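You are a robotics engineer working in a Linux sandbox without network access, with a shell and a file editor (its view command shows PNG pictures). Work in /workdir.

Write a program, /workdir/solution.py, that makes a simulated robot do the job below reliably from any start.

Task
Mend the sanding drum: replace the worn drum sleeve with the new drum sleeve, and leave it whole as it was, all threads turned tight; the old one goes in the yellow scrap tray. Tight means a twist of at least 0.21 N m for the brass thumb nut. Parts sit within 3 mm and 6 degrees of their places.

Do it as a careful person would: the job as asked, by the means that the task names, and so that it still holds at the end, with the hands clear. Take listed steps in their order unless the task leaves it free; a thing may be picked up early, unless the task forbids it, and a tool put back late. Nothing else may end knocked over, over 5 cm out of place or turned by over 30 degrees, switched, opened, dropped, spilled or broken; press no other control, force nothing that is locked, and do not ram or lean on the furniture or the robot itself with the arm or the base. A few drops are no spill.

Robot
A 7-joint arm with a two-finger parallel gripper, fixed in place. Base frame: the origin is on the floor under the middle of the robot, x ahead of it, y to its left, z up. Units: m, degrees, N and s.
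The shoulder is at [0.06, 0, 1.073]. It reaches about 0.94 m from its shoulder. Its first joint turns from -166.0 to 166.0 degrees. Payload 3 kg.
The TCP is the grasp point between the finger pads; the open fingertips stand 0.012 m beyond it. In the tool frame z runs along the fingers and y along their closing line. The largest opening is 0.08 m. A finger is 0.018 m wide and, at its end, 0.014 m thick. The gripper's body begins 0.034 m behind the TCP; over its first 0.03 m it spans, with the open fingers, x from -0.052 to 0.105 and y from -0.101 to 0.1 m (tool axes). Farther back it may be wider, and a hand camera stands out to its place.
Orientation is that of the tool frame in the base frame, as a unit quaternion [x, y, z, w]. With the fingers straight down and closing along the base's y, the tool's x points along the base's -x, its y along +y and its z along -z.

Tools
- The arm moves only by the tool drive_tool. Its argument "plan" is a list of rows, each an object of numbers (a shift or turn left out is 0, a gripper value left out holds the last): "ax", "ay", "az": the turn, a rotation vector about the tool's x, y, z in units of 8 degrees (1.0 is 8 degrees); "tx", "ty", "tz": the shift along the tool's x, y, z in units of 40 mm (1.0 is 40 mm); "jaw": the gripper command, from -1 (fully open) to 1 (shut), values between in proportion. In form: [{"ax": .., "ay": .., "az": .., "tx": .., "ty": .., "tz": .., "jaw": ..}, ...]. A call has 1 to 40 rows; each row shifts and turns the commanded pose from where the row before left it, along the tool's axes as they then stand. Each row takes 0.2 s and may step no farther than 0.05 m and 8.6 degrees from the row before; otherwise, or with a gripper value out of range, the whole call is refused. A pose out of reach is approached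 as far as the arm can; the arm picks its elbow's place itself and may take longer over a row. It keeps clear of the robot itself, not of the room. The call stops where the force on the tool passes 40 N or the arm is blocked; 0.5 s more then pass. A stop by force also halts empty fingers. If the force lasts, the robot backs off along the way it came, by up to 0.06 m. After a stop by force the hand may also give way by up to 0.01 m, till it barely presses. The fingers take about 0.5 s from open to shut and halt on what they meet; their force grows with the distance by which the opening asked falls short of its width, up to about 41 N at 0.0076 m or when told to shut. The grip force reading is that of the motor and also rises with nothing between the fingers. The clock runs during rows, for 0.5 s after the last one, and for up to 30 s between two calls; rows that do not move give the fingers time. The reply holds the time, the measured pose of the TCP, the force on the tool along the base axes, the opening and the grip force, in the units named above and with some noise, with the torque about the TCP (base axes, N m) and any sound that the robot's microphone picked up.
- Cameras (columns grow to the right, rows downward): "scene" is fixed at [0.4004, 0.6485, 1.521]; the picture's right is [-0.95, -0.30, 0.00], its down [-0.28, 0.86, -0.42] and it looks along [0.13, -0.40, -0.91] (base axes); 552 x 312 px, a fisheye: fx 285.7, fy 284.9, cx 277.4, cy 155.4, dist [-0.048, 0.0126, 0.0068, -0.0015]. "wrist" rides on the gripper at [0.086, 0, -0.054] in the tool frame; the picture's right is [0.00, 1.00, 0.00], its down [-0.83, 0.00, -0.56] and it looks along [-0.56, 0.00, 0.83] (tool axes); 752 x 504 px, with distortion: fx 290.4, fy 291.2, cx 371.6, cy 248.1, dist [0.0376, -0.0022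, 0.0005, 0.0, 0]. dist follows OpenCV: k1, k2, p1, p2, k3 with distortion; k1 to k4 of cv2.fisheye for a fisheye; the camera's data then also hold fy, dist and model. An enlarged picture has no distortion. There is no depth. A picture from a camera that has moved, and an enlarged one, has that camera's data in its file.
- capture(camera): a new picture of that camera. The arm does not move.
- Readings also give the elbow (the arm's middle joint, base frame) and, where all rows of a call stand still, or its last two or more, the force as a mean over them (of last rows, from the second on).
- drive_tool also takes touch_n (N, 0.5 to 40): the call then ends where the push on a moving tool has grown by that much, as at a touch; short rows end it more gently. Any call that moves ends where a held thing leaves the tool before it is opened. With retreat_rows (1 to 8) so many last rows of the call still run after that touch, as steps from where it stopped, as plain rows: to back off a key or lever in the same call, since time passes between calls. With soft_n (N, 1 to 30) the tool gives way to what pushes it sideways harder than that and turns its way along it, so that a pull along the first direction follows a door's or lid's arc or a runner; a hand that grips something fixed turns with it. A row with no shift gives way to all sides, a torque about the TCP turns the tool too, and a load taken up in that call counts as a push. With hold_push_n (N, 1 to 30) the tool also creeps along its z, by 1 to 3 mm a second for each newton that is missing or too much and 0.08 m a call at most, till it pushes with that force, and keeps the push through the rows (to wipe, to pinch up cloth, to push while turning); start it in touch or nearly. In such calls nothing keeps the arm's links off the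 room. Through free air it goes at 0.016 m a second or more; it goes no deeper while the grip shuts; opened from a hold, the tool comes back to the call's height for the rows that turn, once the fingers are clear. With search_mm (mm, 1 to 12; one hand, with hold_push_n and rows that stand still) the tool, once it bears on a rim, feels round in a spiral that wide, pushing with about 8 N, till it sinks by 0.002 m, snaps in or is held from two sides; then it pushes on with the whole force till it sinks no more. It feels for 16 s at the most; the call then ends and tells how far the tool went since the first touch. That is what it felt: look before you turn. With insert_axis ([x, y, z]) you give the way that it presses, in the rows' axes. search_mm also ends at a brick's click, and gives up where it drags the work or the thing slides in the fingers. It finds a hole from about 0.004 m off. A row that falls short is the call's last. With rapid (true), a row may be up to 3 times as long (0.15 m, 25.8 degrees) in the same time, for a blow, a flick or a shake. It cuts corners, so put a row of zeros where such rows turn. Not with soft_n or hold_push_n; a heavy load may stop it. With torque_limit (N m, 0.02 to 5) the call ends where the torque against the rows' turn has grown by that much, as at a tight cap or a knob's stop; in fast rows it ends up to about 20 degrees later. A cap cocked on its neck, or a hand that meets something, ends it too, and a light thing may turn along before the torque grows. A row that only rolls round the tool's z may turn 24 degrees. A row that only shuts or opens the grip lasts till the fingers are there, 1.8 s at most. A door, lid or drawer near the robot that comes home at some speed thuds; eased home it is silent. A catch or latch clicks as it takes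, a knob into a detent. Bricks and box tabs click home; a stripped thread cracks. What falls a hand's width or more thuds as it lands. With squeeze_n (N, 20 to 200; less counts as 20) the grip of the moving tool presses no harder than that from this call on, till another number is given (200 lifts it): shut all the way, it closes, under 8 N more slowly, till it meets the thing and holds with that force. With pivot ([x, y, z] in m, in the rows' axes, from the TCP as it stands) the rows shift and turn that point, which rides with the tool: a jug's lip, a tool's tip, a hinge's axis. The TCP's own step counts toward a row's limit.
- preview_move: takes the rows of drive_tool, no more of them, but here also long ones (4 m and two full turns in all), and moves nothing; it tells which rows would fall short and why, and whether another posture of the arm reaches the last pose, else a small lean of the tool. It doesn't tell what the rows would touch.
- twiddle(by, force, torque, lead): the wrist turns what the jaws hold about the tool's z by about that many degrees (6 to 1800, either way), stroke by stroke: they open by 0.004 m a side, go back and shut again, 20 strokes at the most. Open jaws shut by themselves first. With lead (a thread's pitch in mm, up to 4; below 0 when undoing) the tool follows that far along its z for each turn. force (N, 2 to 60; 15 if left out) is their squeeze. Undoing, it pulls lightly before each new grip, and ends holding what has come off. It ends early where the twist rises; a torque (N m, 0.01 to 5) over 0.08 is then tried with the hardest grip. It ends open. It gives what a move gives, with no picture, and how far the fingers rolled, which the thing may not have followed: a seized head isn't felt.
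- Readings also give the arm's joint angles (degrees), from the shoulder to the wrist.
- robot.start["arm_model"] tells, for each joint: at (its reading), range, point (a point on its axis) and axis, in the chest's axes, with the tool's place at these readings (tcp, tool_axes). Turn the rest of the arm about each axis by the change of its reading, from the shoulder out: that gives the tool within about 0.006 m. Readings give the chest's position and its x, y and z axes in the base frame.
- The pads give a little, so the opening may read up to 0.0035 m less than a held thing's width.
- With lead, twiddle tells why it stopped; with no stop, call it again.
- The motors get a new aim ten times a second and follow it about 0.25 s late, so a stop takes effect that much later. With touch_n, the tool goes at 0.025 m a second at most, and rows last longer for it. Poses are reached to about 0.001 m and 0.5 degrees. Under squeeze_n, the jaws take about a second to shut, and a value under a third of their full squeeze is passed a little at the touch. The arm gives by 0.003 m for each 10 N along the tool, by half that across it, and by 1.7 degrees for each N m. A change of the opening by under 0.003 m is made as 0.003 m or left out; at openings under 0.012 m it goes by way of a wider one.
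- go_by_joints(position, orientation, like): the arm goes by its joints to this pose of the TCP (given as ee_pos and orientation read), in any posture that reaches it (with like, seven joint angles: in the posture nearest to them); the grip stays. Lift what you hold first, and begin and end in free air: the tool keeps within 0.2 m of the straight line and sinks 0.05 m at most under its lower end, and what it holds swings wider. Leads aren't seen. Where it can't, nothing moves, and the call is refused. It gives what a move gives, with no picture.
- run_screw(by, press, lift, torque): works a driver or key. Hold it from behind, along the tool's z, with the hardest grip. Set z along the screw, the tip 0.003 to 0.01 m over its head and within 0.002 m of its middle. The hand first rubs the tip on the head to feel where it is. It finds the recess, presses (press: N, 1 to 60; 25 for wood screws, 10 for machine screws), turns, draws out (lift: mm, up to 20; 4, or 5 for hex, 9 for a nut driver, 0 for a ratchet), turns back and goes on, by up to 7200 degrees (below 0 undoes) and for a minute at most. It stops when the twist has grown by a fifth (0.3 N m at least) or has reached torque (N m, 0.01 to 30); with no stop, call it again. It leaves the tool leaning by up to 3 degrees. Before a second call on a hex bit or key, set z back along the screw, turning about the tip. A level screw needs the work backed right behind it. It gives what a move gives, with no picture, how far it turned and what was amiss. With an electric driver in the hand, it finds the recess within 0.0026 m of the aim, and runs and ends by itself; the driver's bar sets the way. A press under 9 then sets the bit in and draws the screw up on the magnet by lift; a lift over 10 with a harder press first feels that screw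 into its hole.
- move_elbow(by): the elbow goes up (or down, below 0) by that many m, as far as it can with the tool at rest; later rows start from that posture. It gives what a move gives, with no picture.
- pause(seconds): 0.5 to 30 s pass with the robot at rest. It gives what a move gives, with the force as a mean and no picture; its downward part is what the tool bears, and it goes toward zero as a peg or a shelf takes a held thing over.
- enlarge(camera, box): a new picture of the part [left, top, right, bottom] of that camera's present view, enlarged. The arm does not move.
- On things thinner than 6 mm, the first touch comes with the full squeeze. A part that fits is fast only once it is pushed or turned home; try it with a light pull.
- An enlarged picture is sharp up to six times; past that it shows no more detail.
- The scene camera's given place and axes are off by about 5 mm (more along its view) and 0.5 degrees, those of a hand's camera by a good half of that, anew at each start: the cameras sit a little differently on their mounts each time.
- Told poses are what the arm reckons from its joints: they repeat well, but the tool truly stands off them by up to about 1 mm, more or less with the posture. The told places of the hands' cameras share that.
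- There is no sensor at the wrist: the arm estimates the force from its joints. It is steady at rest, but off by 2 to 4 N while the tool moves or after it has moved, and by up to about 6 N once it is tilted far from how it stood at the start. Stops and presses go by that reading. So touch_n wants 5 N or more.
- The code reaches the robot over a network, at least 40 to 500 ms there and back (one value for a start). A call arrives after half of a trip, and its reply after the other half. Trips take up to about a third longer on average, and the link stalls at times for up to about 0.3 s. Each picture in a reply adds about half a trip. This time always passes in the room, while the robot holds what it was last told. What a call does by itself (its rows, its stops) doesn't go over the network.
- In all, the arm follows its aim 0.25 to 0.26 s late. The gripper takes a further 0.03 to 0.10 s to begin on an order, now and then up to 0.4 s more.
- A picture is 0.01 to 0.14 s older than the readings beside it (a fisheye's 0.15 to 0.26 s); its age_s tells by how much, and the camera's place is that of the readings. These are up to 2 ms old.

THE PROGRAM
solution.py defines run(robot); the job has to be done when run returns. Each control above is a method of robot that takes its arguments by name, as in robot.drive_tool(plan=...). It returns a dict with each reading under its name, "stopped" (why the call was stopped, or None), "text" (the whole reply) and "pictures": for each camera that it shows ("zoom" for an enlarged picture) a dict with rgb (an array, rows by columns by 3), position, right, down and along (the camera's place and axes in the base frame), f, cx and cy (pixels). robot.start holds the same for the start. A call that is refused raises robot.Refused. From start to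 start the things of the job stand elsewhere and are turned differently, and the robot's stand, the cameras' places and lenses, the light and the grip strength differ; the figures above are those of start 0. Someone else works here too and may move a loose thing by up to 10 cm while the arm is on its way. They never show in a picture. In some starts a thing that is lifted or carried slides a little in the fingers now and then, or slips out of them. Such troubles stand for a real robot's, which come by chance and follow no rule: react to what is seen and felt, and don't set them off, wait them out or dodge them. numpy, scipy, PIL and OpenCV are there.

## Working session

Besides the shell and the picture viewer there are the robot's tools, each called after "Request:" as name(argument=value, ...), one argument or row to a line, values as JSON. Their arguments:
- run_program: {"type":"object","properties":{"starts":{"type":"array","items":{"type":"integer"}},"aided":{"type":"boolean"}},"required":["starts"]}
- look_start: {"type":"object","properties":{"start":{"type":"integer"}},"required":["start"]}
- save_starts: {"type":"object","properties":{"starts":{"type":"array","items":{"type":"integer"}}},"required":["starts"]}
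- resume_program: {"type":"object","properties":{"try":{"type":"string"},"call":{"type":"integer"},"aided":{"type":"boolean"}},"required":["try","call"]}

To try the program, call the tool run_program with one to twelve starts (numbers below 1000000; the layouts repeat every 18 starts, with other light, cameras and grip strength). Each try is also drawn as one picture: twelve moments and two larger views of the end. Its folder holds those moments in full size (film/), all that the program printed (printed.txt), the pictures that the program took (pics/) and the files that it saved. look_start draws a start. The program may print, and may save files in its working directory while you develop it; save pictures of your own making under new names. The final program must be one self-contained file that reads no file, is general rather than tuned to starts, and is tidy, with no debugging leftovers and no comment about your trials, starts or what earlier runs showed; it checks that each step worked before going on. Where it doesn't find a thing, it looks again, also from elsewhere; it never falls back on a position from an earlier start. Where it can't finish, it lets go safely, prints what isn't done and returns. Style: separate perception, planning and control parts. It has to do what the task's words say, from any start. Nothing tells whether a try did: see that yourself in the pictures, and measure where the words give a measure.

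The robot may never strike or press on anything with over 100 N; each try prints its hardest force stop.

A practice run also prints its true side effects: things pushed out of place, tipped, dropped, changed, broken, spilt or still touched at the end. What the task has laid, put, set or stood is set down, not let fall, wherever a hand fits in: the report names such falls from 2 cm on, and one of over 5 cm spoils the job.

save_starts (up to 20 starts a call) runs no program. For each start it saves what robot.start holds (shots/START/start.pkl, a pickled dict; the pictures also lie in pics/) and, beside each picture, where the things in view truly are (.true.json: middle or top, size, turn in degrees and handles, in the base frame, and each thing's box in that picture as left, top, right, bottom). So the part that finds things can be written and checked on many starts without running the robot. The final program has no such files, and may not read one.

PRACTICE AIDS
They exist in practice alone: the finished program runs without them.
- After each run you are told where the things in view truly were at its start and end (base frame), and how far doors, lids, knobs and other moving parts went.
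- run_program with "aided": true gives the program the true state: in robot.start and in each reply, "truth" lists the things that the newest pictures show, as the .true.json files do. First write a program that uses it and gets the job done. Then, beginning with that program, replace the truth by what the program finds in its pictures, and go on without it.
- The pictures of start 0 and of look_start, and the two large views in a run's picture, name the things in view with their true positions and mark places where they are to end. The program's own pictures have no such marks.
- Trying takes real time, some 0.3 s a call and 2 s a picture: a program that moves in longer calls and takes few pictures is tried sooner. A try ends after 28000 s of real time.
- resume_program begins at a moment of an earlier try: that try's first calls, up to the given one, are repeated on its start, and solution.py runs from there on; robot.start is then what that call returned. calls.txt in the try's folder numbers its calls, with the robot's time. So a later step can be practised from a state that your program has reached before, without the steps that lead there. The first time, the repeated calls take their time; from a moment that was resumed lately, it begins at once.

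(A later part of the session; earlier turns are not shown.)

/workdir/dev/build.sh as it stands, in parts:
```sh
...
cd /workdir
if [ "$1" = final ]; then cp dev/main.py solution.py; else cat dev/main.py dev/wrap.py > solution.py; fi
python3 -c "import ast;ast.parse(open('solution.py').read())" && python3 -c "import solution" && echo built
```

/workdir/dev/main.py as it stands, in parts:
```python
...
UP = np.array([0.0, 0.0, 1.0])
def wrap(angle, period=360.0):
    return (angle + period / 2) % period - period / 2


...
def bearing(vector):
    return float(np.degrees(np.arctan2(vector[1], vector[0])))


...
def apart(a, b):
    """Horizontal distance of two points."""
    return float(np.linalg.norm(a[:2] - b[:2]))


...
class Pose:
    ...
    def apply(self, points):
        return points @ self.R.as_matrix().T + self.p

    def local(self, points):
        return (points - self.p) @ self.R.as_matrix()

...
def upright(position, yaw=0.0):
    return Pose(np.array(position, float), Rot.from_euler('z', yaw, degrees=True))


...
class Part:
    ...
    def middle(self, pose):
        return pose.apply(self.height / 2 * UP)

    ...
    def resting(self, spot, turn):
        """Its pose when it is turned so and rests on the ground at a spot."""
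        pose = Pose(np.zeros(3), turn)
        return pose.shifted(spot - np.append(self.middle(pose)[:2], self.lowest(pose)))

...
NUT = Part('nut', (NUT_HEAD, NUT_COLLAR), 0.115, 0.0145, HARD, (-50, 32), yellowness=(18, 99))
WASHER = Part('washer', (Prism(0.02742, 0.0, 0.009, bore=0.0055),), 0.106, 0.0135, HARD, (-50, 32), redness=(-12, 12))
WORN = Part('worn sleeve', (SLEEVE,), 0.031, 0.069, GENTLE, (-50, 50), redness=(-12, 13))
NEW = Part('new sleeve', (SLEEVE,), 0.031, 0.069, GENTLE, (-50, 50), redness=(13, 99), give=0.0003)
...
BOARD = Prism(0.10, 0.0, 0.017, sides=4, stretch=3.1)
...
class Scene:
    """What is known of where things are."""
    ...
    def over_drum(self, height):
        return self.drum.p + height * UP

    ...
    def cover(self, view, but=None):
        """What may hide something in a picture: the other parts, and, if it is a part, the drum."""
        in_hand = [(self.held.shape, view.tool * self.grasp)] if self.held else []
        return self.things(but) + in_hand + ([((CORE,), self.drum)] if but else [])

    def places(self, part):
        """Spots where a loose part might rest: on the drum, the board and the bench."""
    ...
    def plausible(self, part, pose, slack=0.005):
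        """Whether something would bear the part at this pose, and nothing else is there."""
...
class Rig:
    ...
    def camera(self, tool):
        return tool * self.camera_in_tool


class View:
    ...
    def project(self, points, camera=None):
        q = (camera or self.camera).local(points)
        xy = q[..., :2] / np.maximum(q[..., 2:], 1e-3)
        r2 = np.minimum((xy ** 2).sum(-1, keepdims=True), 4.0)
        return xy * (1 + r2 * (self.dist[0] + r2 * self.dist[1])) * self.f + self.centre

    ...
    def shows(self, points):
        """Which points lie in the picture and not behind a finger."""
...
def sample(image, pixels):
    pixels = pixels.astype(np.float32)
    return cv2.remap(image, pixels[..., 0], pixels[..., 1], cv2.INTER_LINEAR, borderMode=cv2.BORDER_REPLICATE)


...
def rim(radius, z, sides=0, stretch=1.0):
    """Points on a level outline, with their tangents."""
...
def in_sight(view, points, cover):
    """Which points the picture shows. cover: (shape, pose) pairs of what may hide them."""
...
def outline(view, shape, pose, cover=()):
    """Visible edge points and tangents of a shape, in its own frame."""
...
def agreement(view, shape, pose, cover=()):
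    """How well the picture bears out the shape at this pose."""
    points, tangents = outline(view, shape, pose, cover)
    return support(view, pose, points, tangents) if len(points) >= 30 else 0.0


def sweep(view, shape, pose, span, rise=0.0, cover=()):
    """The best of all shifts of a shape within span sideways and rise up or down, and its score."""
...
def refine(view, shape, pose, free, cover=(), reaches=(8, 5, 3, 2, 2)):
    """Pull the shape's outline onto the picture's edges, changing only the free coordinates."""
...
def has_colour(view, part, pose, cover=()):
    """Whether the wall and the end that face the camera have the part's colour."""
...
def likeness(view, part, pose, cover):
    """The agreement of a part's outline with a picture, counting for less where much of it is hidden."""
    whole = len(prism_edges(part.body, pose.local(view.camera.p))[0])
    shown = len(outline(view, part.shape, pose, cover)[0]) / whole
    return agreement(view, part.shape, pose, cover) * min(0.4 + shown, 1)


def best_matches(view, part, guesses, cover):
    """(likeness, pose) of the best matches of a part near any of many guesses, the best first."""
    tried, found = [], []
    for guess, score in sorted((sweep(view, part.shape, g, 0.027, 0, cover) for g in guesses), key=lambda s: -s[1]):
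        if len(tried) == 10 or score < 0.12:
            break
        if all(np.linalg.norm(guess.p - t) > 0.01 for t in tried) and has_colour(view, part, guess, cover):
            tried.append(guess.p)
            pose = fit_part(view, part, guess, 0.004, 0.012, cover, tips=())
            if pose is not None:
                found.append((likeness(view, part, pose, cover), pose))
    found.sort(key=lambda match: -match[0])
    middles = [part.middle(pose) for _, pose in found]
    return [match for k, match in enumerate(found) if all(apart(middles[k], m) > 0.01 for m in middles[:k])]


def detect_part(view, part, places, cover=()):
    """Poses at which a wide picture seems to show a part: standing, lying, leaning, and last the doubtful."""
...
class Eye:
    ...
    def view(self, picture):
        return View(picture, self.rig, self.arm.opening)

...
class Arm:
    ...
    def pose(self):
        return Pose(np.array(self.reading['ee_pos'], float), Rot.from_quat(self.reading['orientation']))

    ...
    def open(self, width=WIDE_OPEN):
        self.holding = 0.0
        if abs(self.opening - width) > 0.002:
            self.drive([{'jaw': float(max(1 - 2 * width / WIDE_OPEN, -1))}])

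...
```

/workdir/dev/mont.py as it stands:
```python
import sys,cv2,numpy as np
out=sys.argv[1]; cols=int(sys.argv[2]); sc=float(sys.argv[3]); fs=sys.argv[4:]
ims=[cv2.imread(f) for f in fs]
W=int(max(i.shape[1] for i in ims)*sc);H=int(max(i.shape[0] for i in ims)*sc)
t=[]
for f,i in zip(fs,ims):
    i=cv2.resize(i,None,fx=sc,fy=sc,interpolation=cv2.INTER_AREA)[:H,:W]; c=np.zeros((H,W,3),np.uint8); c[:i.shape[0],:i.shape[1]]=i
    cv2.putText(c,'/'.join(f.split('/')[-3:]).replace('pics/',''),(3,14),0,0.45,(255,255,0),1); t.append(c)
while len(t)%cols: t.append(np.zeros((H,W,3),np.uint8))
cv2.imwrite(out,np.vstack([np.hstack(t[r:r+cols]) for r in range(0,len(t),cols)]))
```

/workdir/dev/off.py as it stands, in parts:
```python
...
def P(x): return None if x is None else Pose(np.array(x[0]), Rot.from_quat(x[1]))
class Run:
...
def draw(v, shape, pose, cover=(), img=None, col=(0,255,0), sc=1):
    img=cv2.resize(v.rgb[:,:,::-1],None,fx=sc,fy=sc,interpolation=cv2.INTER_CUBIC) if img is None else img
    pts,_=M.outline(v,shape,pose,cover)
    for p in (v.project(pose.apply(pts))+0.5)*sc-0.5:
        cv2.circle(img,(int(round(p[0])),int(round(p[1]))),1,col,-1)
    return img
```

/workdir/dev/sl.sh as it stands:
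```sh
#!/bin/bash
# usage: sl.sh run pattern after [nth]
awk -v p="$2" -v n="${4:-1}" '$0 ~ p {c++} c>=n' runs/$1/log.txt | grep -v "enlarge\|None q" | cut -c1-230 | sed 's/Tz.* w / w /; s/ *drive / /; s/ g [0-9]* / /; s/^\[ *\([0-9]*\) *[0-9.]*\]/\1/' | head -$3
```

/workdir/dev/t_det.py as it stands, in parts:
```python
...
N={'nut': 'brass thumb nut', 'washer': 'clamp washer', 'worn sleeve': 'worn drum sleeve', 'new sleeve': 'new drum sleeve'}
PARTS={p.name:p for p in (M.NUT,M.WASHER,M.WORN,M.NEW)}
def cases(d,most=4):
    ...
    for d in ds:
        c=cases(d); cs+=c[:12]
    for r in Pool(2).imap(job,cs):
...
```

```bash
cd /workdir && dev/sl.sh 026_start8 "DROP worn" 42 | cut -c1-170; echo; grep -n "raised" runs/026_start14/log.txt | cut -c1-150 | sed -n 5,30p
```

```text
163 DROP worn sleeve at row 3 of 12
164 n=5  jaw=-0.85 -> [0.6353 0.1622 0.9833] yaw 14.9 lean -0.1 F[-1.0 -1.1 -1.0]  w 0.0745 j3 -17 j7 -3  
164 < scrap raised Trouble: the part has slipped out of the fingers
164 > let_go 
164 > rise 
165 n=2   -> [0.6351 0.1624 0.9833] yaw 14.9 lean -0.1 F[-0.9 -0.5 -0.8]  w 0.0745 j3 -17 j7 -3  
165 > scrap 
165 > search worn sleeve
166 n=5   -> [0.5579 0.1402 0.9970] yaw 15.7 lean 0.1 F[-0.7 0.1 -1.0]  w 0.0745 j3 -17 j7 0  
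167   capture pic#34 
167 > see_base 
167     fit BASE [0.6266 0.0699 0.7575] yaw 0.3 tilt 0.0 q 0.75 err_mm [1.6 -0.1 1.0] true yaw -90.0 tilt 0 (0.2s)
167 < see_base = True
167     fit SLEEVE [0.8309 0.0467 0.7588] yaw 0.3 tilt 6.3 q 0.64 err_mm [193.0 -111.2 2.6] true yaw 41.0 tilt 107 (0.0s)
167     fit SLEEVE [0.6452 0.0633 0.7494] yaw -0.0 tilt 2.7 q 0.93 err_mm [8.8 -98.1 -6.6] true yaw 41.0 tilt 107 (0.1s)
167     fit SLEEVE [0.7852 0.3973 0.7544] yaw 24.2 tilt 105.6 q 0.76 err_mm [179.6 250.0 -48.6] true yaw 41.0 tilt 107 (0.0s)
167 > confirm worn sleeve 
168 n=10   -> [0.8313 0.0506 0.9378] yaw -31.1 lean 0.1 F[-0.2 0.9 -2.2]  w 0.0745 j3 -22 j7 27  
170 n=12   -> [0.8309 0.0510 0.9379] yaw 38.8 lean -0.1 F[-0.1 1.0 -0.7]  w 0.0745 j3 -10 j7 -38  
171 < confirm = False
172 n=8   -> [0.6233 0.1138 0.9777] yaw 75.9 lean 0.0 F[-0.4 -0.6 -0.6]  w 0.0745 j3 -7 j7 -66  
173   capture pic#37 
173 > see_base 
173     fit BASE [0.6257 0.0704 0.7575] yaw -0.0 tilt 0.0 q 0.90 err_mm [0.7 0.4 1.0] true yaw -90.0 tilt 0 (0.1s)
173 < see_base = True
173     fit SLEEVE [0.6330 0.0725 0.7276] yaw 0.1 tilt 5.1 q 0.82 err_mm [-8.2 -90.6 -28.6] true yaw 41.0 tilt 107 (0.1s)
173     fit SLEEVE [0.7879 -0.0758 0.8257] yaw 88.4 tilt 93.4 q 0.82 err_mm [202.9 -5.9 29.5] true yaw -88.0 tilt 0 (0.1s)
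173     fit SLEEVE [0.4898 0.2791 0.7865] yaw 0.1 tilt 98.1 q 0.69 err_mm [-111.6 117.2 -11.7] true yaw 41.0 tilt 107 (0.1s)
173     fit SLEEVE [0.4895 0.3123 0.7846] yaw -0.0 tilt 98.3 q 0.76 err_mm [-111.9 150.3 -13.7] true yaw 41.0 tilt 107 (0.0s)
173     fit SLEEVE [0.5885 0.2480 0.8005] yaw 0.0 tilt 93.2 q 0.84 err_mm [-12.5 86.1 5.4] true yaw 41.0 tilt 107 (0.1s)
173     fit SLEEVE [0.6451 0.0133 0.8110] yaw 89.9 tilt 93.6 q 0.75 err_mm [59.2 83.2 14.7] true yaw -88.0 tilt 0 (0.0s)
173     fit SLEEVE [0.6624 0.2481 0.7964] yaw -180.0 tilt 86.9 q 0.84 err_mm [-12.5 86.1 5.5] true yaw 41.0 tilt 107 (0.1s)
173     fit SLEEVE [0.5664 0.1001 0.7773] yaw 0.3 tilt 97.5 q 0.72 err_mm [-35.0 -61.8 -20.5] true yaw 41.0 tilt 107 (0.1s)
173     fit SLEEVE [0.5629 0.3080 0.7750] yaw -180.1 tilt 81.7 q 0.76 err_mm [-111.7 146.0 -12.7] true yaw 41.0 tilt 107 (0.1s)
173 > confirm worn sleeve 
174 n=14   -> [0.6255 0.2485 0.9363] yaw -11.5 lean 0.2 F[-0.5 -0.9 -1.0]  w 0.0745 j3 -11 j7 32  
176 n=12   -> [0.6255 0.2482 0.9363] yaw 58.8 lean -0.0 F[-1.4 1.4 -0.5]  w 0.0745 j3 -2 j7 -36  
177 < confirm = False
177 > confirm worn sleeve 
178 n=10   -> [0.5259 0.3125 0.9358] yaw -0.9 lean 0.3 F[0.1 -0.5 -0.6]  w 0.0745 j3 -6 j7 34  
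180 n=12   -> [0.5261 0.3119 0.9358] yaw 68.8 lean -0.2 F[0.4 0.8 -1.0]  w 0.0745 j3 2 j7 -34  
181 < confirm = False

360:[ 172   289.5] < scrap raised Trouble: the part has slipped out of the fingers
883:[ 305   919.2] < search raised Trouble: the worn sleeve is not to be seen
884:[ 305   919.2] < scrap raised Trouble: the worn sleeve is not to be seen
1313:[ 414  1398.6] < pick raised Trouble: the fingers met something at the worn sleeve
1314:[ 414  1398.6] < take raised Trouble: the fingers met something at the worn sleeve
1315:[ 414  1398.6] < scrap raised Trouble: the fingers met something at the worn sleeve
1338:[ 426  1422.6] < pick raised Trouble: the fingers met something at the worn sleeve
1339:[ 426  1422.6] < take raised Trouble: the fingers met something at the worn sleeve
1340:[ 426  1422.6] < scrap raised Trouble: the fingers met something at the worn sleeve
1391:[ 453  1474.2] < pick raised Trouble: the arm fell short of its goal
1392:[ 453  1474.2] < take raised Trouble: the arm fell short of its goal
1393:[ 453  1474.2] < scrap raised Trouble: the arm fell short of its goal
1422:[ 468  1496.0] < set_down raised Trouble: the part has slipped out of the fingers
1423:[ 468  1496.0] < park raised Trouble: the part has slipped out of the fingers
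1424:[ 468  1496.0] < take raised Trouble: the part has slipped out of the fingers
1425:[ 468  1496.0] < scrap raised Trouble: the part has slipped out of the fingers
```

```bash
cd /workdir && python3 dev/mont.py work/m.png 2 1.0 $(ls runs/026_start8/pics/*wrist.png | awk 'NR>=7 && NR<=8')  $(ls runs/026_start14/pics/*wrist.png | awk 'NR>=6 && NR<=7'); sed -n 1285,1425p runs/026_start14/log.txt | grep -v "enlarge\|None q" | cut -c1-200 | sed 's/Tz.* w / w /; s/ *drive / /; s/ g [0-9]* / /; s/^\[ *\([0-9]*\) *[0-9.]*\]/\1/' | grep -v "> \(scrap\|take\|pick\|approach\|choose\|see\|let_go\|rise\)\|< \(take\|scrap\|see\)\|preview every"
```

```text
398     fit SLEEVE [0.4772 0.4530 0.7589] yaw 47.8 tilt 82.4 q 0.62 err_mm [-60.2 122.2 -30.2] true yaw 77.0 tilt 0 (0.0s)
398     fit SLEEVE [0.1713 0.6977 0.7663] yaw 48.1 tilt 93.2 q 0.61 err_mm [-293.1 74.3 -2.8] true yaw -126.0 tilt 90 (0.0s)
398 > confirm worn sleeve 
399 n=7   -> [0.4860 0.6462 0.9360] yaw 22.0 lean -0.7 F[-1.1 2.1 -1.0]  w 0.0706 j3 -21 j7 28  
401 n=12   -> [0.4857 0.6461 0.9361] yaw -268.2 lean -0.4 F[-1.1 0.4 -1.7]  w 0.0706 j3 -11 j7 -39  
402     fit SLEEVE [0.5180 0.6292 0.7668] yaw -215.7 tilt 89.9 q 0.94 err_mm [-1.1 -0.2 -0.1] true yaw -126.0 tilt 90 (0.3s)
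402     fit SLEEVE [0.5185 0.6288 0.7671] yaw -215.8 tilt 90.1 q 0.89 err_mm [-0.6 -0.6 0.0] true yaw -126.0 tilt 90 (0.3s)
402 < confirm = True
404 n=19   -> [0.5125 0.6278 0.9261] yaw -35.7 lean -0.0 F[-0.2 0.9 -1.5]  w 0.0706 j3 -31 j7 80  
405 n=20 {'touch_n': 8}  -> [0.5136 0.6310 0.8331] yaw -35.5 lean -0.1 F[-0.8 -0.3 -1.9]  w 0.0706 j3 -28 j7 79 STOP row 20: the force on the tool changed by as much  
406 n=2 {'touch_n': 8}  -> [0.5144 0.6312 0.8281] yaw -36.0 lean -0.3 F[-0.1 0.5 -0.4]  w 0.0706 j3 -28 j7 79  
407     fit SLEEVE [0.4584 0.6722 0.7673] yaw -215.8 tilt 90.2 q 0.90 err_mm [-0.5 -0.5 0.2] true yaw -126.0 tilt 90 (0.3s)
408 n=2   -> [0.4631 0.6682 0.8279] yaw -36.1 lean -0.0 F[0.8 1.1 0.1]  w 0.0706 j3 -27 j7 85  
409 n=12 {'touch_n': 6}  -> [0.4627 0.6691 0.8272] yaw -36.0 lean -0.1 F[-1.1 0.2 -1.0]  w 0.0706 j3 -27 j7 85 STOP row 2: the force on the tool changed by as much a 
410 n=12 {'touch_n': 6}  -> [0.4630 0.6693 0.8243] yaw -36.0 lean -0.1 F[-0.9 1.9 -0.6]  w 0.0706 j3 -27 j7 85 STOP row 3: the force on the tool changed by as much a 
411 n=11 {'touch_n': 6}  -> [0.4628 0.6685 0.8173] yaw -36.0 lean -0.1 F[0.5 0.0 -0.2]  w 0.0706 j3 -26 j7 85 STOP row 3: the force on the tool changed by as much a 
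412 n=10 {'touch_n': 6}  -> [0.4634 0.6690 0.8116] yaw -36.0 lean -0.1 F[-1.1 0.4 1.5]  w 0.0706 j3 -26 j7 85 STOP row 4: the force on the tool changed by as much a 
413 n=9 {'touch_n': 6}  -> [0.4632 0.6688 0.8071] yaw -35.6 lean 0.4 F[-1.4 1.9 -1.1]  w 0.0706 j3 -26 j7 85 STOP row 3: the force on the tool changed by as much a 
414 n=8 {'touch_n': 6}  -> [0.4623 0.6692 0.7991] yaw -35.5 lean 0.3 F[-2.4 1.1 -2.3]  w 0.0706 j3 -26 j7 85 STOP row 4: the force on the tool changed by as much a 
414 < pick raised Trouble: the fingers met something at the worn sleeve
415 n=10   -> [0.4601 0.6644 0.9275] yaw -36.0 lean -0.1 F[0.4 2.9 -0.6]  w 0.0706 j3 -27 j7 86  
417 n=25   -> [0.4604 0.6644 0.9250] yaw -215.4 lean 0.2 F[-1.3 1.5 -1.2]  w 0.0706 j3 -0 j7 -86  
418 n=20 {'touch_n': 8}  -> [0.4625 0.6678 0.8267] yaw -215.6 lean 0.2 F[-0.3 1.2 -0.6]  w 0.0706 j3 0 j7 -85  
419     fit SLEEVE [0.4586 0.6724 0.7665] yaw -215.7 tilt 89.6 q 0.91 err_mm [-0.4 -0.2 -0.2] true yaw -126.0 tilt 90 (0.3s)
420 n=2   -> [0.5148 0.6316 0.8264] yaw -215.6 lean 0.3 F[-1.3 2.1 -2.2]  w 0.0706 j3 1 j7 -90  
421 n=12 {'touch_n': 6}  -> [0.5147 0.6310 0.7972] yaw -215.6 lean 0.2 F[-0.9 1.8 -0.9]  w 0.0706 j3 1 j7 -90 STOP row 8: the force on the tool changed by as much a 
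422 n=6 {'touch_n': 6}  -> [0.5154 0.6319 0.7913] yaw -215.6 lean 0.1 F[-1.7 2.4 -0.4]  w 0.0706 j3 1 j7 -90 STOP row 4: the force on the tool changed by as much a 
423 n=5 {'touch_n': 6}  -> [0.5150 0.6319 0.7875] yaw -215.7 lean -0.2 F[-0.2 1.2 -0.8]  w 0.0706 j3 1 j7 -90 STOP row 3: the force on the tool changed by as much a 
424 n=4 {'touch_n': 6}  -> [0.5148 0.6320 0.7863] yaw -215.7 lean -0.1 F[-0.6 0.5 -1.1]  w 0.0706 j3 1 j7 -90 STOP row 3: the force on the tool changed by as much a 
425 n=4 {'touch_n': 6}  -> [0.5147 0.6319 0.7840] yaw -215.7 lean -0.1 F[-0.8 0.3 -1.3]  w 0.0706 j3 1 j7 -90 STOP row 2: the force on the tool changed by as much a 
426 n=3 {'touch_n': 6}  -> [0.5144 0.6315 0.7795] yaw -215.7 lean 0.1 F[-2.2 1.1 -0.2]  w 0.0706 j3 1 j7 -90 STOP row 3: the force on the tool changed by as much a 
426 < pick raised Trouble: the fingers met something at the worn sleeve
427 n=11   -> [0.5131 0.6272 0.9276] yaw -215.7 lean 0.1 F[0.4 0.0 0.4]  w 0.0706 j3 3 j7 -89  
429 n=25   -> [0.5107 0.6285 0.9253] yaw -35.5 lean -0.0 F[-0.9 0.4 0.2]  w 0.0706 j3 -26 j7 81  
430 n=20 {'touch_n': 8}  -> [0.5137 0.6319 0.8272] yaw -35.5 lean -0.0 F[-1.2 0.6 0.4]  w 0.0706 j3 -23 j7 81  
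431     fit SLEEVE [0.4583 0.6723 0.7670] yaw -215.8 tilt 90.2 q 0.93 err_mm [-0.6 -0.3 -0.1] true yaw -126.0 tilt 90 (0.3s)
432 n=2   -> [0.4613 0.6689 0.8264] yaw -35.6 lean 0.2 F[1.2 0.7 -0.1]  w 0.0706 j3 -23 j7 86  
433 n=12 {'touch_n': 6}  -> [0.4608 0.6695 0.7701] yaw -35.5 lean 0.0 F[-1.6 -0.1 0.5]  w 0.0706 j3 -21 j7 86 STOP row 12: the force on the tool changed by as much  
434 n=1 {'touch_n': 6}  -> [0.4629 0.6693 0.7706] yaw -36.0 lean 0.1 F[-2.2 0.3 -1.4]  w 0.0706 j3 -21 j7 87  
435 n=1   -> [0.4629 0.6697 0.7690] yaw -36.0 lean 0.0 F[-1.1 0.8 1.6]  w 0.0706 j3 -21 j7 87  
436 n=1   -> [0.4629 0.6691 0.7688] yaw -36.0 lean -0.0 F[-0.9 1.5 1.9]  w 0.0706 j3 -21 j7 87  
437 n=1   -> [0.4624 0.6691 0.7690] yaw -35.5 lean 0.1 F[-1.3 2.6 4.9]  w 0.0706 j3 -21 j7 86  
438 n=1 {'squeeze_n': 20} jaw=1.00 -> [0.4624 0.6693 0.7688] yaw -35.5 lean 0.1 F[-2.5 -0.1 4.9]  w 0.0525 j3 -21 j7 86  
438 > lift worn sleeve 
439 n=3 {'touch_n': 8}  -> [0.4620 0.6687 0.7770] yaw -35.5 lean 0.1 F[-0.5 2.2 -2.4]  w 0.0525 j3 -21 j7 86  
439 > park 
440 > set_down  70.09 1
441 n=27   -> [0.2197 0.4390 0.7926] yaw 70.0 lean 0.2 F[-0.4 1.6 -0.7]  w 0.0525 j3 -9 j7 -7  
442     fit SLEEVE [0.2438 0.5038 0.7893] yaw 69.7 tilt 89.3 q 0.79 err_mm [-0.1 0.1 -1.2] true yaw -20.0 tilt 90 (2.0s)
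443 n=1   -> [0.2182 0.4380 0.7864] yaw 70.2 lean 0.8 F[-1.7 0.7 0.0]  w 0.0525 j3 -8 j7 -8  
444 n=12 {'touch_n': 5}  -> [0.2190 0.4382 0.7689] yaw 70.2 lean 0.8 F[-1.1 1.0 2.6]  w 0.0525 j3 -6 j7 -9 STOP row 8: the force on the tool changed by as much a 
445 n=5 {'touch_n': 5}  -> [0.2189 0.4382 0.7688] yaw 70.2 lean 0.8 F[-1.3 1.2 2.6]  w 0.0525 j3 -6 j7 -9 STOP row 2: the force on the tool changed by as much a 
446 n=1  jaw=-0.75 -> [0.2189 0.4382 0.7689] yaw 70.2 lean 0.8 F[-1.0 1.5 2.0]  w 0.0706 j3 -6 j7 -9  
447 n=4   -> [0.2186 0.4382 0.8274] yaw 70.2 lean 0.8 F[-1.7 1.6 -2.0]  w 0.0706 j3 -10 j7 -5  
448     fit SLEEVE [0.2427 0.5026 0.7668] yaw 69.9 tilt 89.6 q 0.96 err_mm [0.0 -0.2 0.1] true yaw -20.0 tilt 90 (0.3s)
450 n=8   -> [0.2182 0.4383 0.9328] yaw 70.1 lean 35.1 F[-0.2 1.5 -0.7]  w 0.0706 j3 7 j7 -1  
451 n=21 {'touch_n': 8}  -> [0.2186 0.4380 0.8426] yaw 70.0 lean 34.7 F[-2.0 1.6 0.5]  w 0.0706 j3 -1 j7 0  
452     fit SLEEVE [0.2428 0.5024 0.7675] yaw 69.9 tilt 89.6 q 0.98 err_mm [0.2 -0.3 0.7] true yaw -20.0 tilt 90 (0.4s)
453 n=1   -> [0.2189 0.4377 0.8438] yaw 70.0 lean 34.7 F[-1.5 1.7 -0.4]  w 0.0706 j3 -1 j7 0  
453 < pick raised Trouble: the arm fell short of its goal
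454 n=11   -> [0.2188 0.4379 0.9329] yaw 70.1 lean -0.2 F[-3.0 0.8 -1.2]  w 0.0706 j3 5 j7 0  
455   preview would fall short: row 5 (row 5: joint 6 at its end (1 is at the shoulder); short by 0.077 m and 0.0 degrees; another posture of the arm reaches the la
456   preview would fall short: row 5 (row 5: joint 6 at its end (1 is at the shoulder); short by 0.018 m and 0.0 degrees; another posture of the arm reaches the la
458 n=5   -> [0.2190 0.4382 0.9286] yaw 69.9 lean 25.3 F[-1.3 2.0 -0.5]  w 0.0706 j3 5 j7 -4  
459 n=20 {'touch_n': 8}  -> [0.2193 0.4379 0.8291] yaw 70.0 lean 25.2 F[-0.8 0.4 0.5]  w 0.0706 j3 -2 j7 3  
460     fit SLEEVE [0.2427 0.5024 0.7673] yaw 69.9 tilt 89.6 q 0.96 err_mm [0.0 -0.3 0.5] true yaw -20.0 tilt 90 (0.4s)
461 n=1   -> [0.2193 0.4378 0.8292] yaw 69.8 lean 25.1 F[-0.9 0.4 0.4]  w 0.0706 j3 -2 j7 3  
462 n=12 {'touch_n': 6}  -> [0.2185 0.4391 0.7709] yaw 69.8 lean 25.1 F[0.3 1.0 0.3]  w 0.0706 j3 -2 j7 3  
463 n=1   -> [0.2183 0.4387 0.7677] yaw 69.8 lean 25.1 F[-1.1 0.9 1.2]  w 0.0706 j3 -2 j7 3  
464 n=1   -> [0.2190 0.4381 0.7677] yaw 69.8 lean 25.1 F[-1.5 1.3 1.1]  w 0.0706 j3 -2 j7 3  
465 n=1 {'squeeze_n': 20} jaw=1.00 -> [0.2190 0.4382 0.7677] yaw 69.8 lean 25.2 F[-1.5 1.2 1.0]  w 0.0530 j3 -2 j7 3  
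465 > lift worn sleeve 
466 n=3 {'touch_n': 8}  -> [0.2189 0.4379 0.7796] yaw 69.8 lean 25.2 F[-1.1 2.6 -1.9]  w 0.0530 j3 -2 j7 3  
466 > park 
467 > set_down  70.09 1
468 n=25   -> [0.2187 0.4378 0.8742] yaw 69.9 lean 25.2 F[-1.0 0.5 -0.1]  w 0.0290 j3 -3 j7 2 STOP row 5: the held thing left the tool; the commande 
468 < set_down raised Trouble: the part has slipped out of the fingers
468 < park raised Trouble: the part has slipped out of the fingers
```

View /workdir/work/m.png

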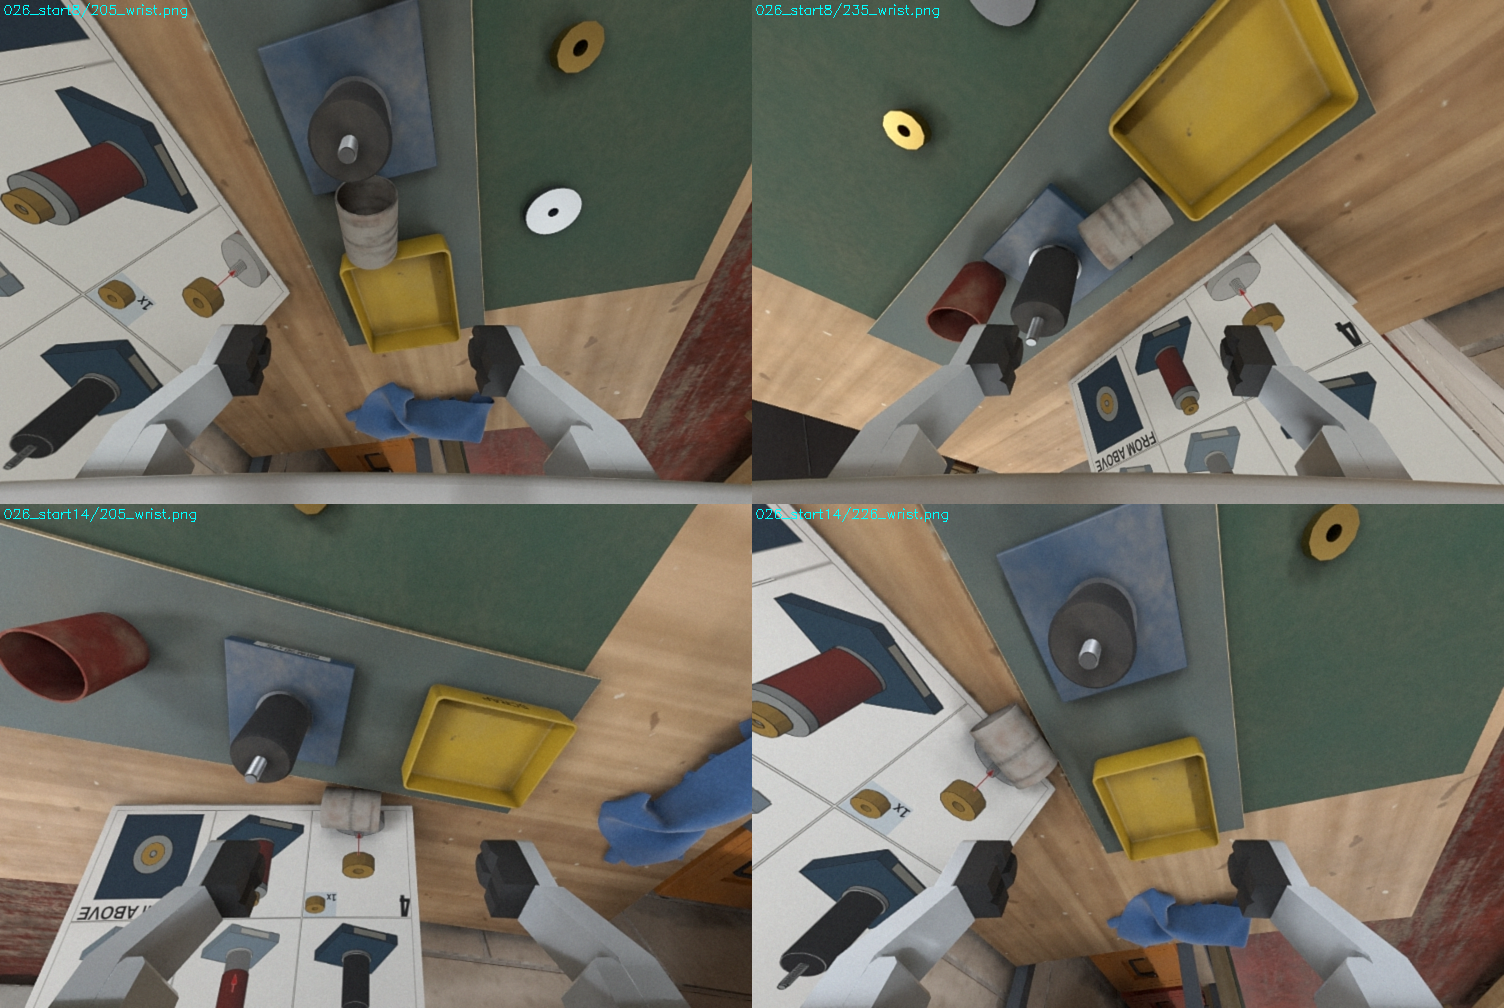

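```bash
cd /workdir && cat > dev/t_det2.py <<'E'
import sys,re,time; sys.path.insert(0,'/workdir/dev')
from t_det import *
def setup(c):
    d,pic,name=c; r=Run(d); part=PARTS[name]
    rec=next((x for x in r.fits if x['pic']==pic and x['tag']=='BASE'),None)
    v=r.view(rec); T=rec['truth']; sc=M.Scene()
    sc.drum=P(rec['result'] or rec['guesses'][0])
    ahead=M.bearing(sc.drum.p-np.array([0.06,0,0]))
    sc.board=M.upright(sc.over_drum(-M.BOARD.high), sc.drum.yaw+90*round(M.wrap(ahead-90-sc.drum.yaw)/90))
    for n,p in PARTS.items():
        if p is not part and N[n] in T and T[N[n]]['tilt']<5: sc.where[p]=M.upright(np.array(T[N[n]]['centre'])-p.height/2*UP)
    return v,sc,part,T[N[name]]
if __name__=='__main__':
  for d in ('runs/026_start8','runs/026_start14'):
    for c in [c for c in cases(d) if c[2]=='worn sleeve'][:3]:
        v,sc,part,t=setup(c); cov=sc.cover(v,part)
        best=None
        for yaw in range(0,360,10):
            R=Rot.from_euler('yz',[t['tilt'],yaw],degrees=True); g=Pose(np.array(t['centre'])-R.apply(0.037*UP),R)
            q=M.agreement(v,part.shape,g,cov)
            if best is None or q>best[0]: best=(q,g)
        p=M.refine(v,part.shape,best[1],M.SHIFT+M.TILT,cov)
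        print(c,t['centre'],t['tilt'],'q',round(M.agreement(v,part.shape,p,cov),2),'like',round(M.likeness(v,part,p,cov),2),'col',M.has_colour(v,part,p,cov),'sweep',round(M.sweep(v,part.shape,p,0.027,0,cov)[1],2),'plaus',sc.plausible(part,p,0.02), 'board',np.round(sc.board.local(part.middle(p)),3))
        pl=sc.places(part); pl=pl[v.shows(pl)&(np.linalg.norm(pl-v.camera.p,axis=1)<0.65)]
        for tilt,yaws in ((90,np.arange(0,180,9.7)),):
            sw=sorted((M.sweep(v,part.shape,part.resting(x,Rot.from_euler('yz',[tilt,y],degrees=True)),0.027,0,cov) for x in pl for y in yaws),key=lambda s:-s[1])
            print('   top',[(round(s,2),len(M.outline(v,part.shape,g,cov)[0])) for g,s in sw[:8]],'true',[(k,round(s,2)) for k,(g,s) in enumerate(sw) if M.apart(part.middle(g),part.middle(p))<0.02][:4])
E
python3 dev/t_det2.py
```

```text
('runs/026_start8', 34, 'worn sleeve') [0.638, 0.162, 0.793] 107 q 0.83 like 0.83 col True sweep 0.64 plaus True board [-0.092  0.012  0.053]
   top [(np.float64(0.67), 90), (np.float64(0.53), 115), (np.float64(0.52), 101), (np.float64(0.52), 83), (np.float64(0.49), 141), (np.float64(0.46), 101), (np.float64(0.46), 72), (np.float64(0.46), 115)] true [(59, np.float64(0.38)), (64, np.float64(0.38)), (92, np.float64(0.36)), (257, np.float64(0.27))]
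('runs/026_start8', 37, 'worn sleeve') [0.638, 0.162, 0.793] 107 q 0.81 like 0.81 col True sweep 0.68 plaus True board [-0.091  0.012  0.054]
   top [(np.float64(0.48), 233), (np.float64(0.47), 216), (np.float64(0.47), 161), (np.float64(0.45), 118), (np.float64(0.45), 196), (np.float64(0.44), 78), (np.float64(0.43), 197), (np.float64(0.43), 73)] true [(39, np.float64(0.35)), (101, np.float64(0.3)), (131, np.float64(0.28)), (226, np.float64(0.25))]
('runs/026_start8', 50, 'worn sleeve') [0.638, 0.162, 0.793] 107 q 1.0 like 1.0 col True sweep 0.75 plaus True board [-0.094  0.012  0.053]
   top [(np.float64(0.72), 58), (np.float64(0.7), 80), (np.float64(0.69), 101), (np.float64(0.63), 38), (np.float64(0.62), 125), (np.float64(0.6), 231), (np.float64(0.59), 118), (np.float64(0.58), 231)] true [(34, np.float64(0.5)), (98, np.float64(0.4)), (119, np.float64(0.38)), (150, np.float64(0.35))]
('runs/026_start14', 36, 'worn sleeve') [0.488, 0.647, 0.769] 86 q 0.78 like 0.78 col True sweep 0.45 plaus True board [-0.092  0.126  0.029]
   top [(np.float64(0.76), 44), (np.float64(0.75), 21), (np.float64(0.73), 10), (np.float64(0.66), 81), (np.float64(0.65), 73), (np.float64(0.62), 14), (np.float64(0.62), 35), (np.float64(0.59), 37)] true [(46, np.float64(0.42)), (51, np.float64(0.42)), (253, np.float64(0.28)), (267, np.float64(0.27))]
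('runs/026_start14', 45, 'worn sleeve') [0.488, 0.647, 0.769] 86 q 0.81 like 0.81 col True sweep 0.56 plaus True board [-0.092  0.128  0.029]
   top [(np.float64(0.55), 118), (np.float64(0.53), 232), (np.float64(0.52), 232), (np.float64(0.52), 232), (np.float64(0.52), 118), (np.float64(0.51), 153), (np.float64(0.49), 118), (np.float64(0.49), 106)] true [(11, np.float64(0.46)), (34, np.float64(0.37)), (36, np.float64(0.36)), (42, np.float64(0.35))]
('runs/026_start14', 56, 'worn sleeve') [0.488, 0.647, 0.769] 86 q 0.79 like 0.79 col True sweep 0.52 plaus True board [-0.094  0.126  0.03 ]
   top [(np.float64(0.6), 104), (np.float64(0.59), 102), (np.float64(0.56), 179), (np.float64(0.55), 213), (np.float64(0.55), 72), (np.float64(0.54), 108), (np.float64(0.54), 67), (np.float64(0.54), 102)] true [(34, np.float64(0.45)), (108, np.float64(0.36)), (146, np.float64(0.33)), (165, np.float64(0.32))]
```

```bash
cd /workdir && cat > dev/t_col.py <<'E'
import sys; sys.path.insert(0,'/workdir/dev')
from off import *
from multiprocessing import Pool
PN={'brass thumb nut':M.NUT,'clamp washer':M.WASHER,'worn drum sleeve':M.WORN,'new drum sleeve':M.NEW}
def pts(view,part,pose,cover):
    body, eye = part.body, pose.local(view.camera.p)
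    wall = np.vstack([M.rim(body.radius, z)[0] for z in np.linspace(body.low, body.high, 5)[1:-1]])
    wall = wall[((eye - wall) * wall)[:, :2].sum(1) > 0.2 * body.radius * np.linalg.norm(eye - wall, axis=1)]
    end = M.rim((body.radius + body.bore) / 2, part.height * (eye[2] > 0))[0]
    points = pose.apply(np.vstack([wall, end]))
    return points[M.in_sight(view, points, cover)]
def job(d):
    out=[]
    try: r=Run(d)
    except Exception: return out
    n={}
    for rec in r.fits:
        part=PN.get(rec['name'])
        if part is None or rec['result'] is None or rec['name'] not in rec['truth']: continue
        p=P(rec['result'])
        if np.linalg.norm(part.middle(p)-rec['truth'][rec['name']]['centre'])>0.004: continue
        n[part]=n.get(part,0)+1
        if part is M.NUT and n[part]%5: continue
        v=r.view(rec); c=r.cover(rec)
        if M.agreement(v,part.shape,p,c)<0.7: continue
        q=pts(v,part,p,c)
        if not len(q): continue
        lab=M.sample(v.lab,v.project(q)[None])[0]
        out.append((part.name,d,rec['pic'],np.percentile(lab,[15,60,85],axis=0)))
    return out
R=sum(Pool(2).map(job,sorted(glob.glob('runs/02[0-6]_*'))),[])
for name in ('worn sleeve','new sleeve','washer','nut'):
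    A=np.array([x[3] for x in R if x[0]==name]); print(name,len(A))
    for k,ch in enumerate('Lab'):
        print('  ',ch,*[f'p{q}: {np.round(np.percentile(A[:,i,k],[0,5,50,95,100]),1)}' for i,q in enumerate((15,60,85))])
E
python3 dev/t_col.py
```

```text
worn sleeve 144
   L p15: [16.1 29.5 37.5 49.3 64.3] p60: [20.7 43.2 53.1 70.9 77.4] p85: [30.5 49.8 61.4 76.2 82.8]
   a p15: [-2.8 -1.5  0.4  1.9  3.9] p60: [-1.2 -0.5  1.3  2.8  4.7] p85: [-0.6  0.2  1.9  3.6  5.6]
   b p15: [ 0.3  2.9  5.8 10.1 14.5] p60: [ 3.3  4.1  7.6 11.4 17.2] p85: [ 4.1  4.8  8.7 13.7 19.8]
new sleeve 162
   L p15: [17.6 20.  27.8 35.6 41.2] p60: [25.9 28.1 38.5 51.5 55.2] p85: [31.8 33.  43.2 55.3 59. ]
   a p15: [ 7.2 10.7 17.3 24.6 26.5] p60: [16.3 17.2 24.2 30.  32.2] p85: [19.7 20.8 27.9 33.1 36.6]
   b p15: [ 6.9  8.6 15.2 21.3 23.6] p60: [12.4 14.  18.8 24.6 28.4] p85: [14.2 15.9 20.2 25.7 29.5]
washer 195
   L p15: [16.1 20.3 27.8 33.2 60.1] p60: [25.7 27.7 37.  49.4 62.9] p85: [33.8 36.8 45.2 58.7 66.6]
   a p15: [-7.5 -6.9 -3.7 -1.5 -1. ] p60: [-6.3 -4.6 -0.6  1.1  2.3] p85: [-1.5 -0.8  0.4  2.   3.1]
   b p15: [-3.4 -1.4  2.6  6.1  8.9] p60: [-0.4  0.4  4.2  7.7 12.1] p85: [ 0.2  1.8  5.4 10.9 16.3]
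nut 150
   L p15: [16.2 19.3 25.5 32.8 36.9] p60: [27.4 30.6 40.  47.4 59.9] p85: [32.3 38.3 87.3 99.5 99.7]
   a p15: [-8.6 -7.4 -2.4  4.2  7.6] p60: [-0.8  0.1  2.5  6.5 10.3] p85: [ 3.4  4.2  6.4 10.  12.3]
   b p15: [ 0.   1.7 20.6 27.1 30.2] p60: [22.3 23.5 26.9 35.8 38.5] p85: [26.8 28.4 34.8 43.9 50.8]
```

```bash
cd /workdir && python3 - <<'E'
s=open('dev/main.py').read()
def rep(a,b,n=1):
    global s
    assert s.count(a)==n,(s.count(a),a)
    s=s.replace(a,b)
rep("(-50, 32), redness=(-12, 12))","(-50, 32), redness=(-12, 10), yellowness=(-9, 30))")
rep("(-50, 50), redness=(-12, 13))","(-50, 50), redness=(-6, 12), yellowness=(-6, 26))")
rep("if len(tried) == 10 or score < 0.12:","if len(tried) > 10 + len(guesses) / 50 or score < 0.12:")
open('dev/main.py','w').write(s)
E
sed -i 's/cs+=c\[:12\]/cs+=c[:5]/' dev/t_det.py; timeout 570 python3 dev/t_det.py '026_start8' '026_start14' '023_start14' '023_start2'
```

```text
026_start8 30 washer tilt 0 shown True 1s *0.95/0
026_start8 34 worn sleeve tilt 107 shown True 43s 0.81/83 0.72/82 0.87/45 0.80/53 0.78/51 0.77/45 0.77/50 0.75/52 0.75/50 0.74/51 0.74/44 0.73/50 0.67/50 0.66/84
026_start8 37 worn sleeve tilt 107 shown True 17s 0.90/82 0.89/82 0.83/95 *0.81/107
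026_start8 50 worn sleeve tilt 107 shown True 40s 0.85/87 0.84/93 0.80/91 0.77/93 0.75/92 0.74/91 0.73/93 0.86/56 0.83/56 0.79/56 0.77/51 0.76/51 0.75/51 0.75/51 0.73/46 0.72/51 0.72/51 0.72/51
026_start8 71 worn sleeve tilt 107 shown True 53s 0.88/98 0.86/84 0.86/98 0.86/88 0.77/89 0.72/88 0.92/47 0.82/62 0.78/62 0.73/52 0.71/93 0.70/49
026_start14 32 washer tilt 0 shown True 1s *0.92/0
026_start14 36 worn sleeve tilt 86 shown True 42s 0.87/89 0.78/82 0.77/86 0.75/85 0.73/85 0.89/46 0.84/50 0.82/52 0.81/52 0.80/46 0.80/79 0.80/52 0.75/47 0.74/51 0.73/50 *0.69/86
026_start14 45 worn sleeve tilt 86 shown True 16s *0.81/86
026_start14 56 worn sleeve tilt 86 shown True 14s 0.88/85 0.82/95 0.79/94 *0.78/86
026_start14 63 worn sleeve tilt 86 shown False 54s 0.85/91 0.84/91 0.78/91 0.72/83 0.83/61 0.80/61 0.78/48 0.77/61 0.73/61 0.71/43 0.71/98
023_start14 30 washer tilt 0 shown True 1s *0.93/0
023_start14 34 worn sleeve tilt 57 shown True 42s 0.79/90 0.76/86 0.75/85 0.75/89 *0.95/57
023_start14 37 worn sleeve tilt 57 shown True 17s 0.76/88 *0.75/88
023_start14 50 worn sleeve tilt 57 shown True 41s 0.84/94 0.79/84 0.76/94 0.75/94 0.72/95 0.86/57 *0.86/56
023_start14 57 worn sleeve tilt 57 shown True 51s 0.83/91 0.79/134 0.78/90 0.78/90 0.75/91 0.74/98 *0.94/58
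023_start2 29 washer tilt 0 shown True 1s *0.94/0
023_start2 33 worn sleeve tilt 91 shown True 14s 0.86/49 0.86/84 0.86/76 *0.83/91
```

```bash
cd /workdir && cat > dev/t_det3.py <<'E'
import sys; sys.path.insert(0,'/workdir/dev')
from t_det2 import *
def job(c):
    v,sc,part,t=setup(c); cov=sc.cover(v,part); img=None
    for k,g in enumerate(M.detect_part(v,part,sc.places(part),cov)):
        if not sc.plausible(part,g,0.02): continue
        ok=np.linalg.norm(part.middle(g)-t['centre'])<0.02
        img=draw(v,part.shape,g,cov,img,(0,255,0) if ok else (255,0,255))
    return img
ims=Pool(2).map(job,[('runs/026_start8',34,'worn sleeve'),('runs/026_start8',50,'worn sleeve'),('runs/026_start8',71,'worn sleeve'),('runs/026_start14',36,'worn sleeve')])
cv2.imwrite('work/m.png',np.vstack([np.hstack(ims[:2]),np.hstack(ims[2:])]))
E
python3 dev/t_det3.py
```

```text
(no output)
```

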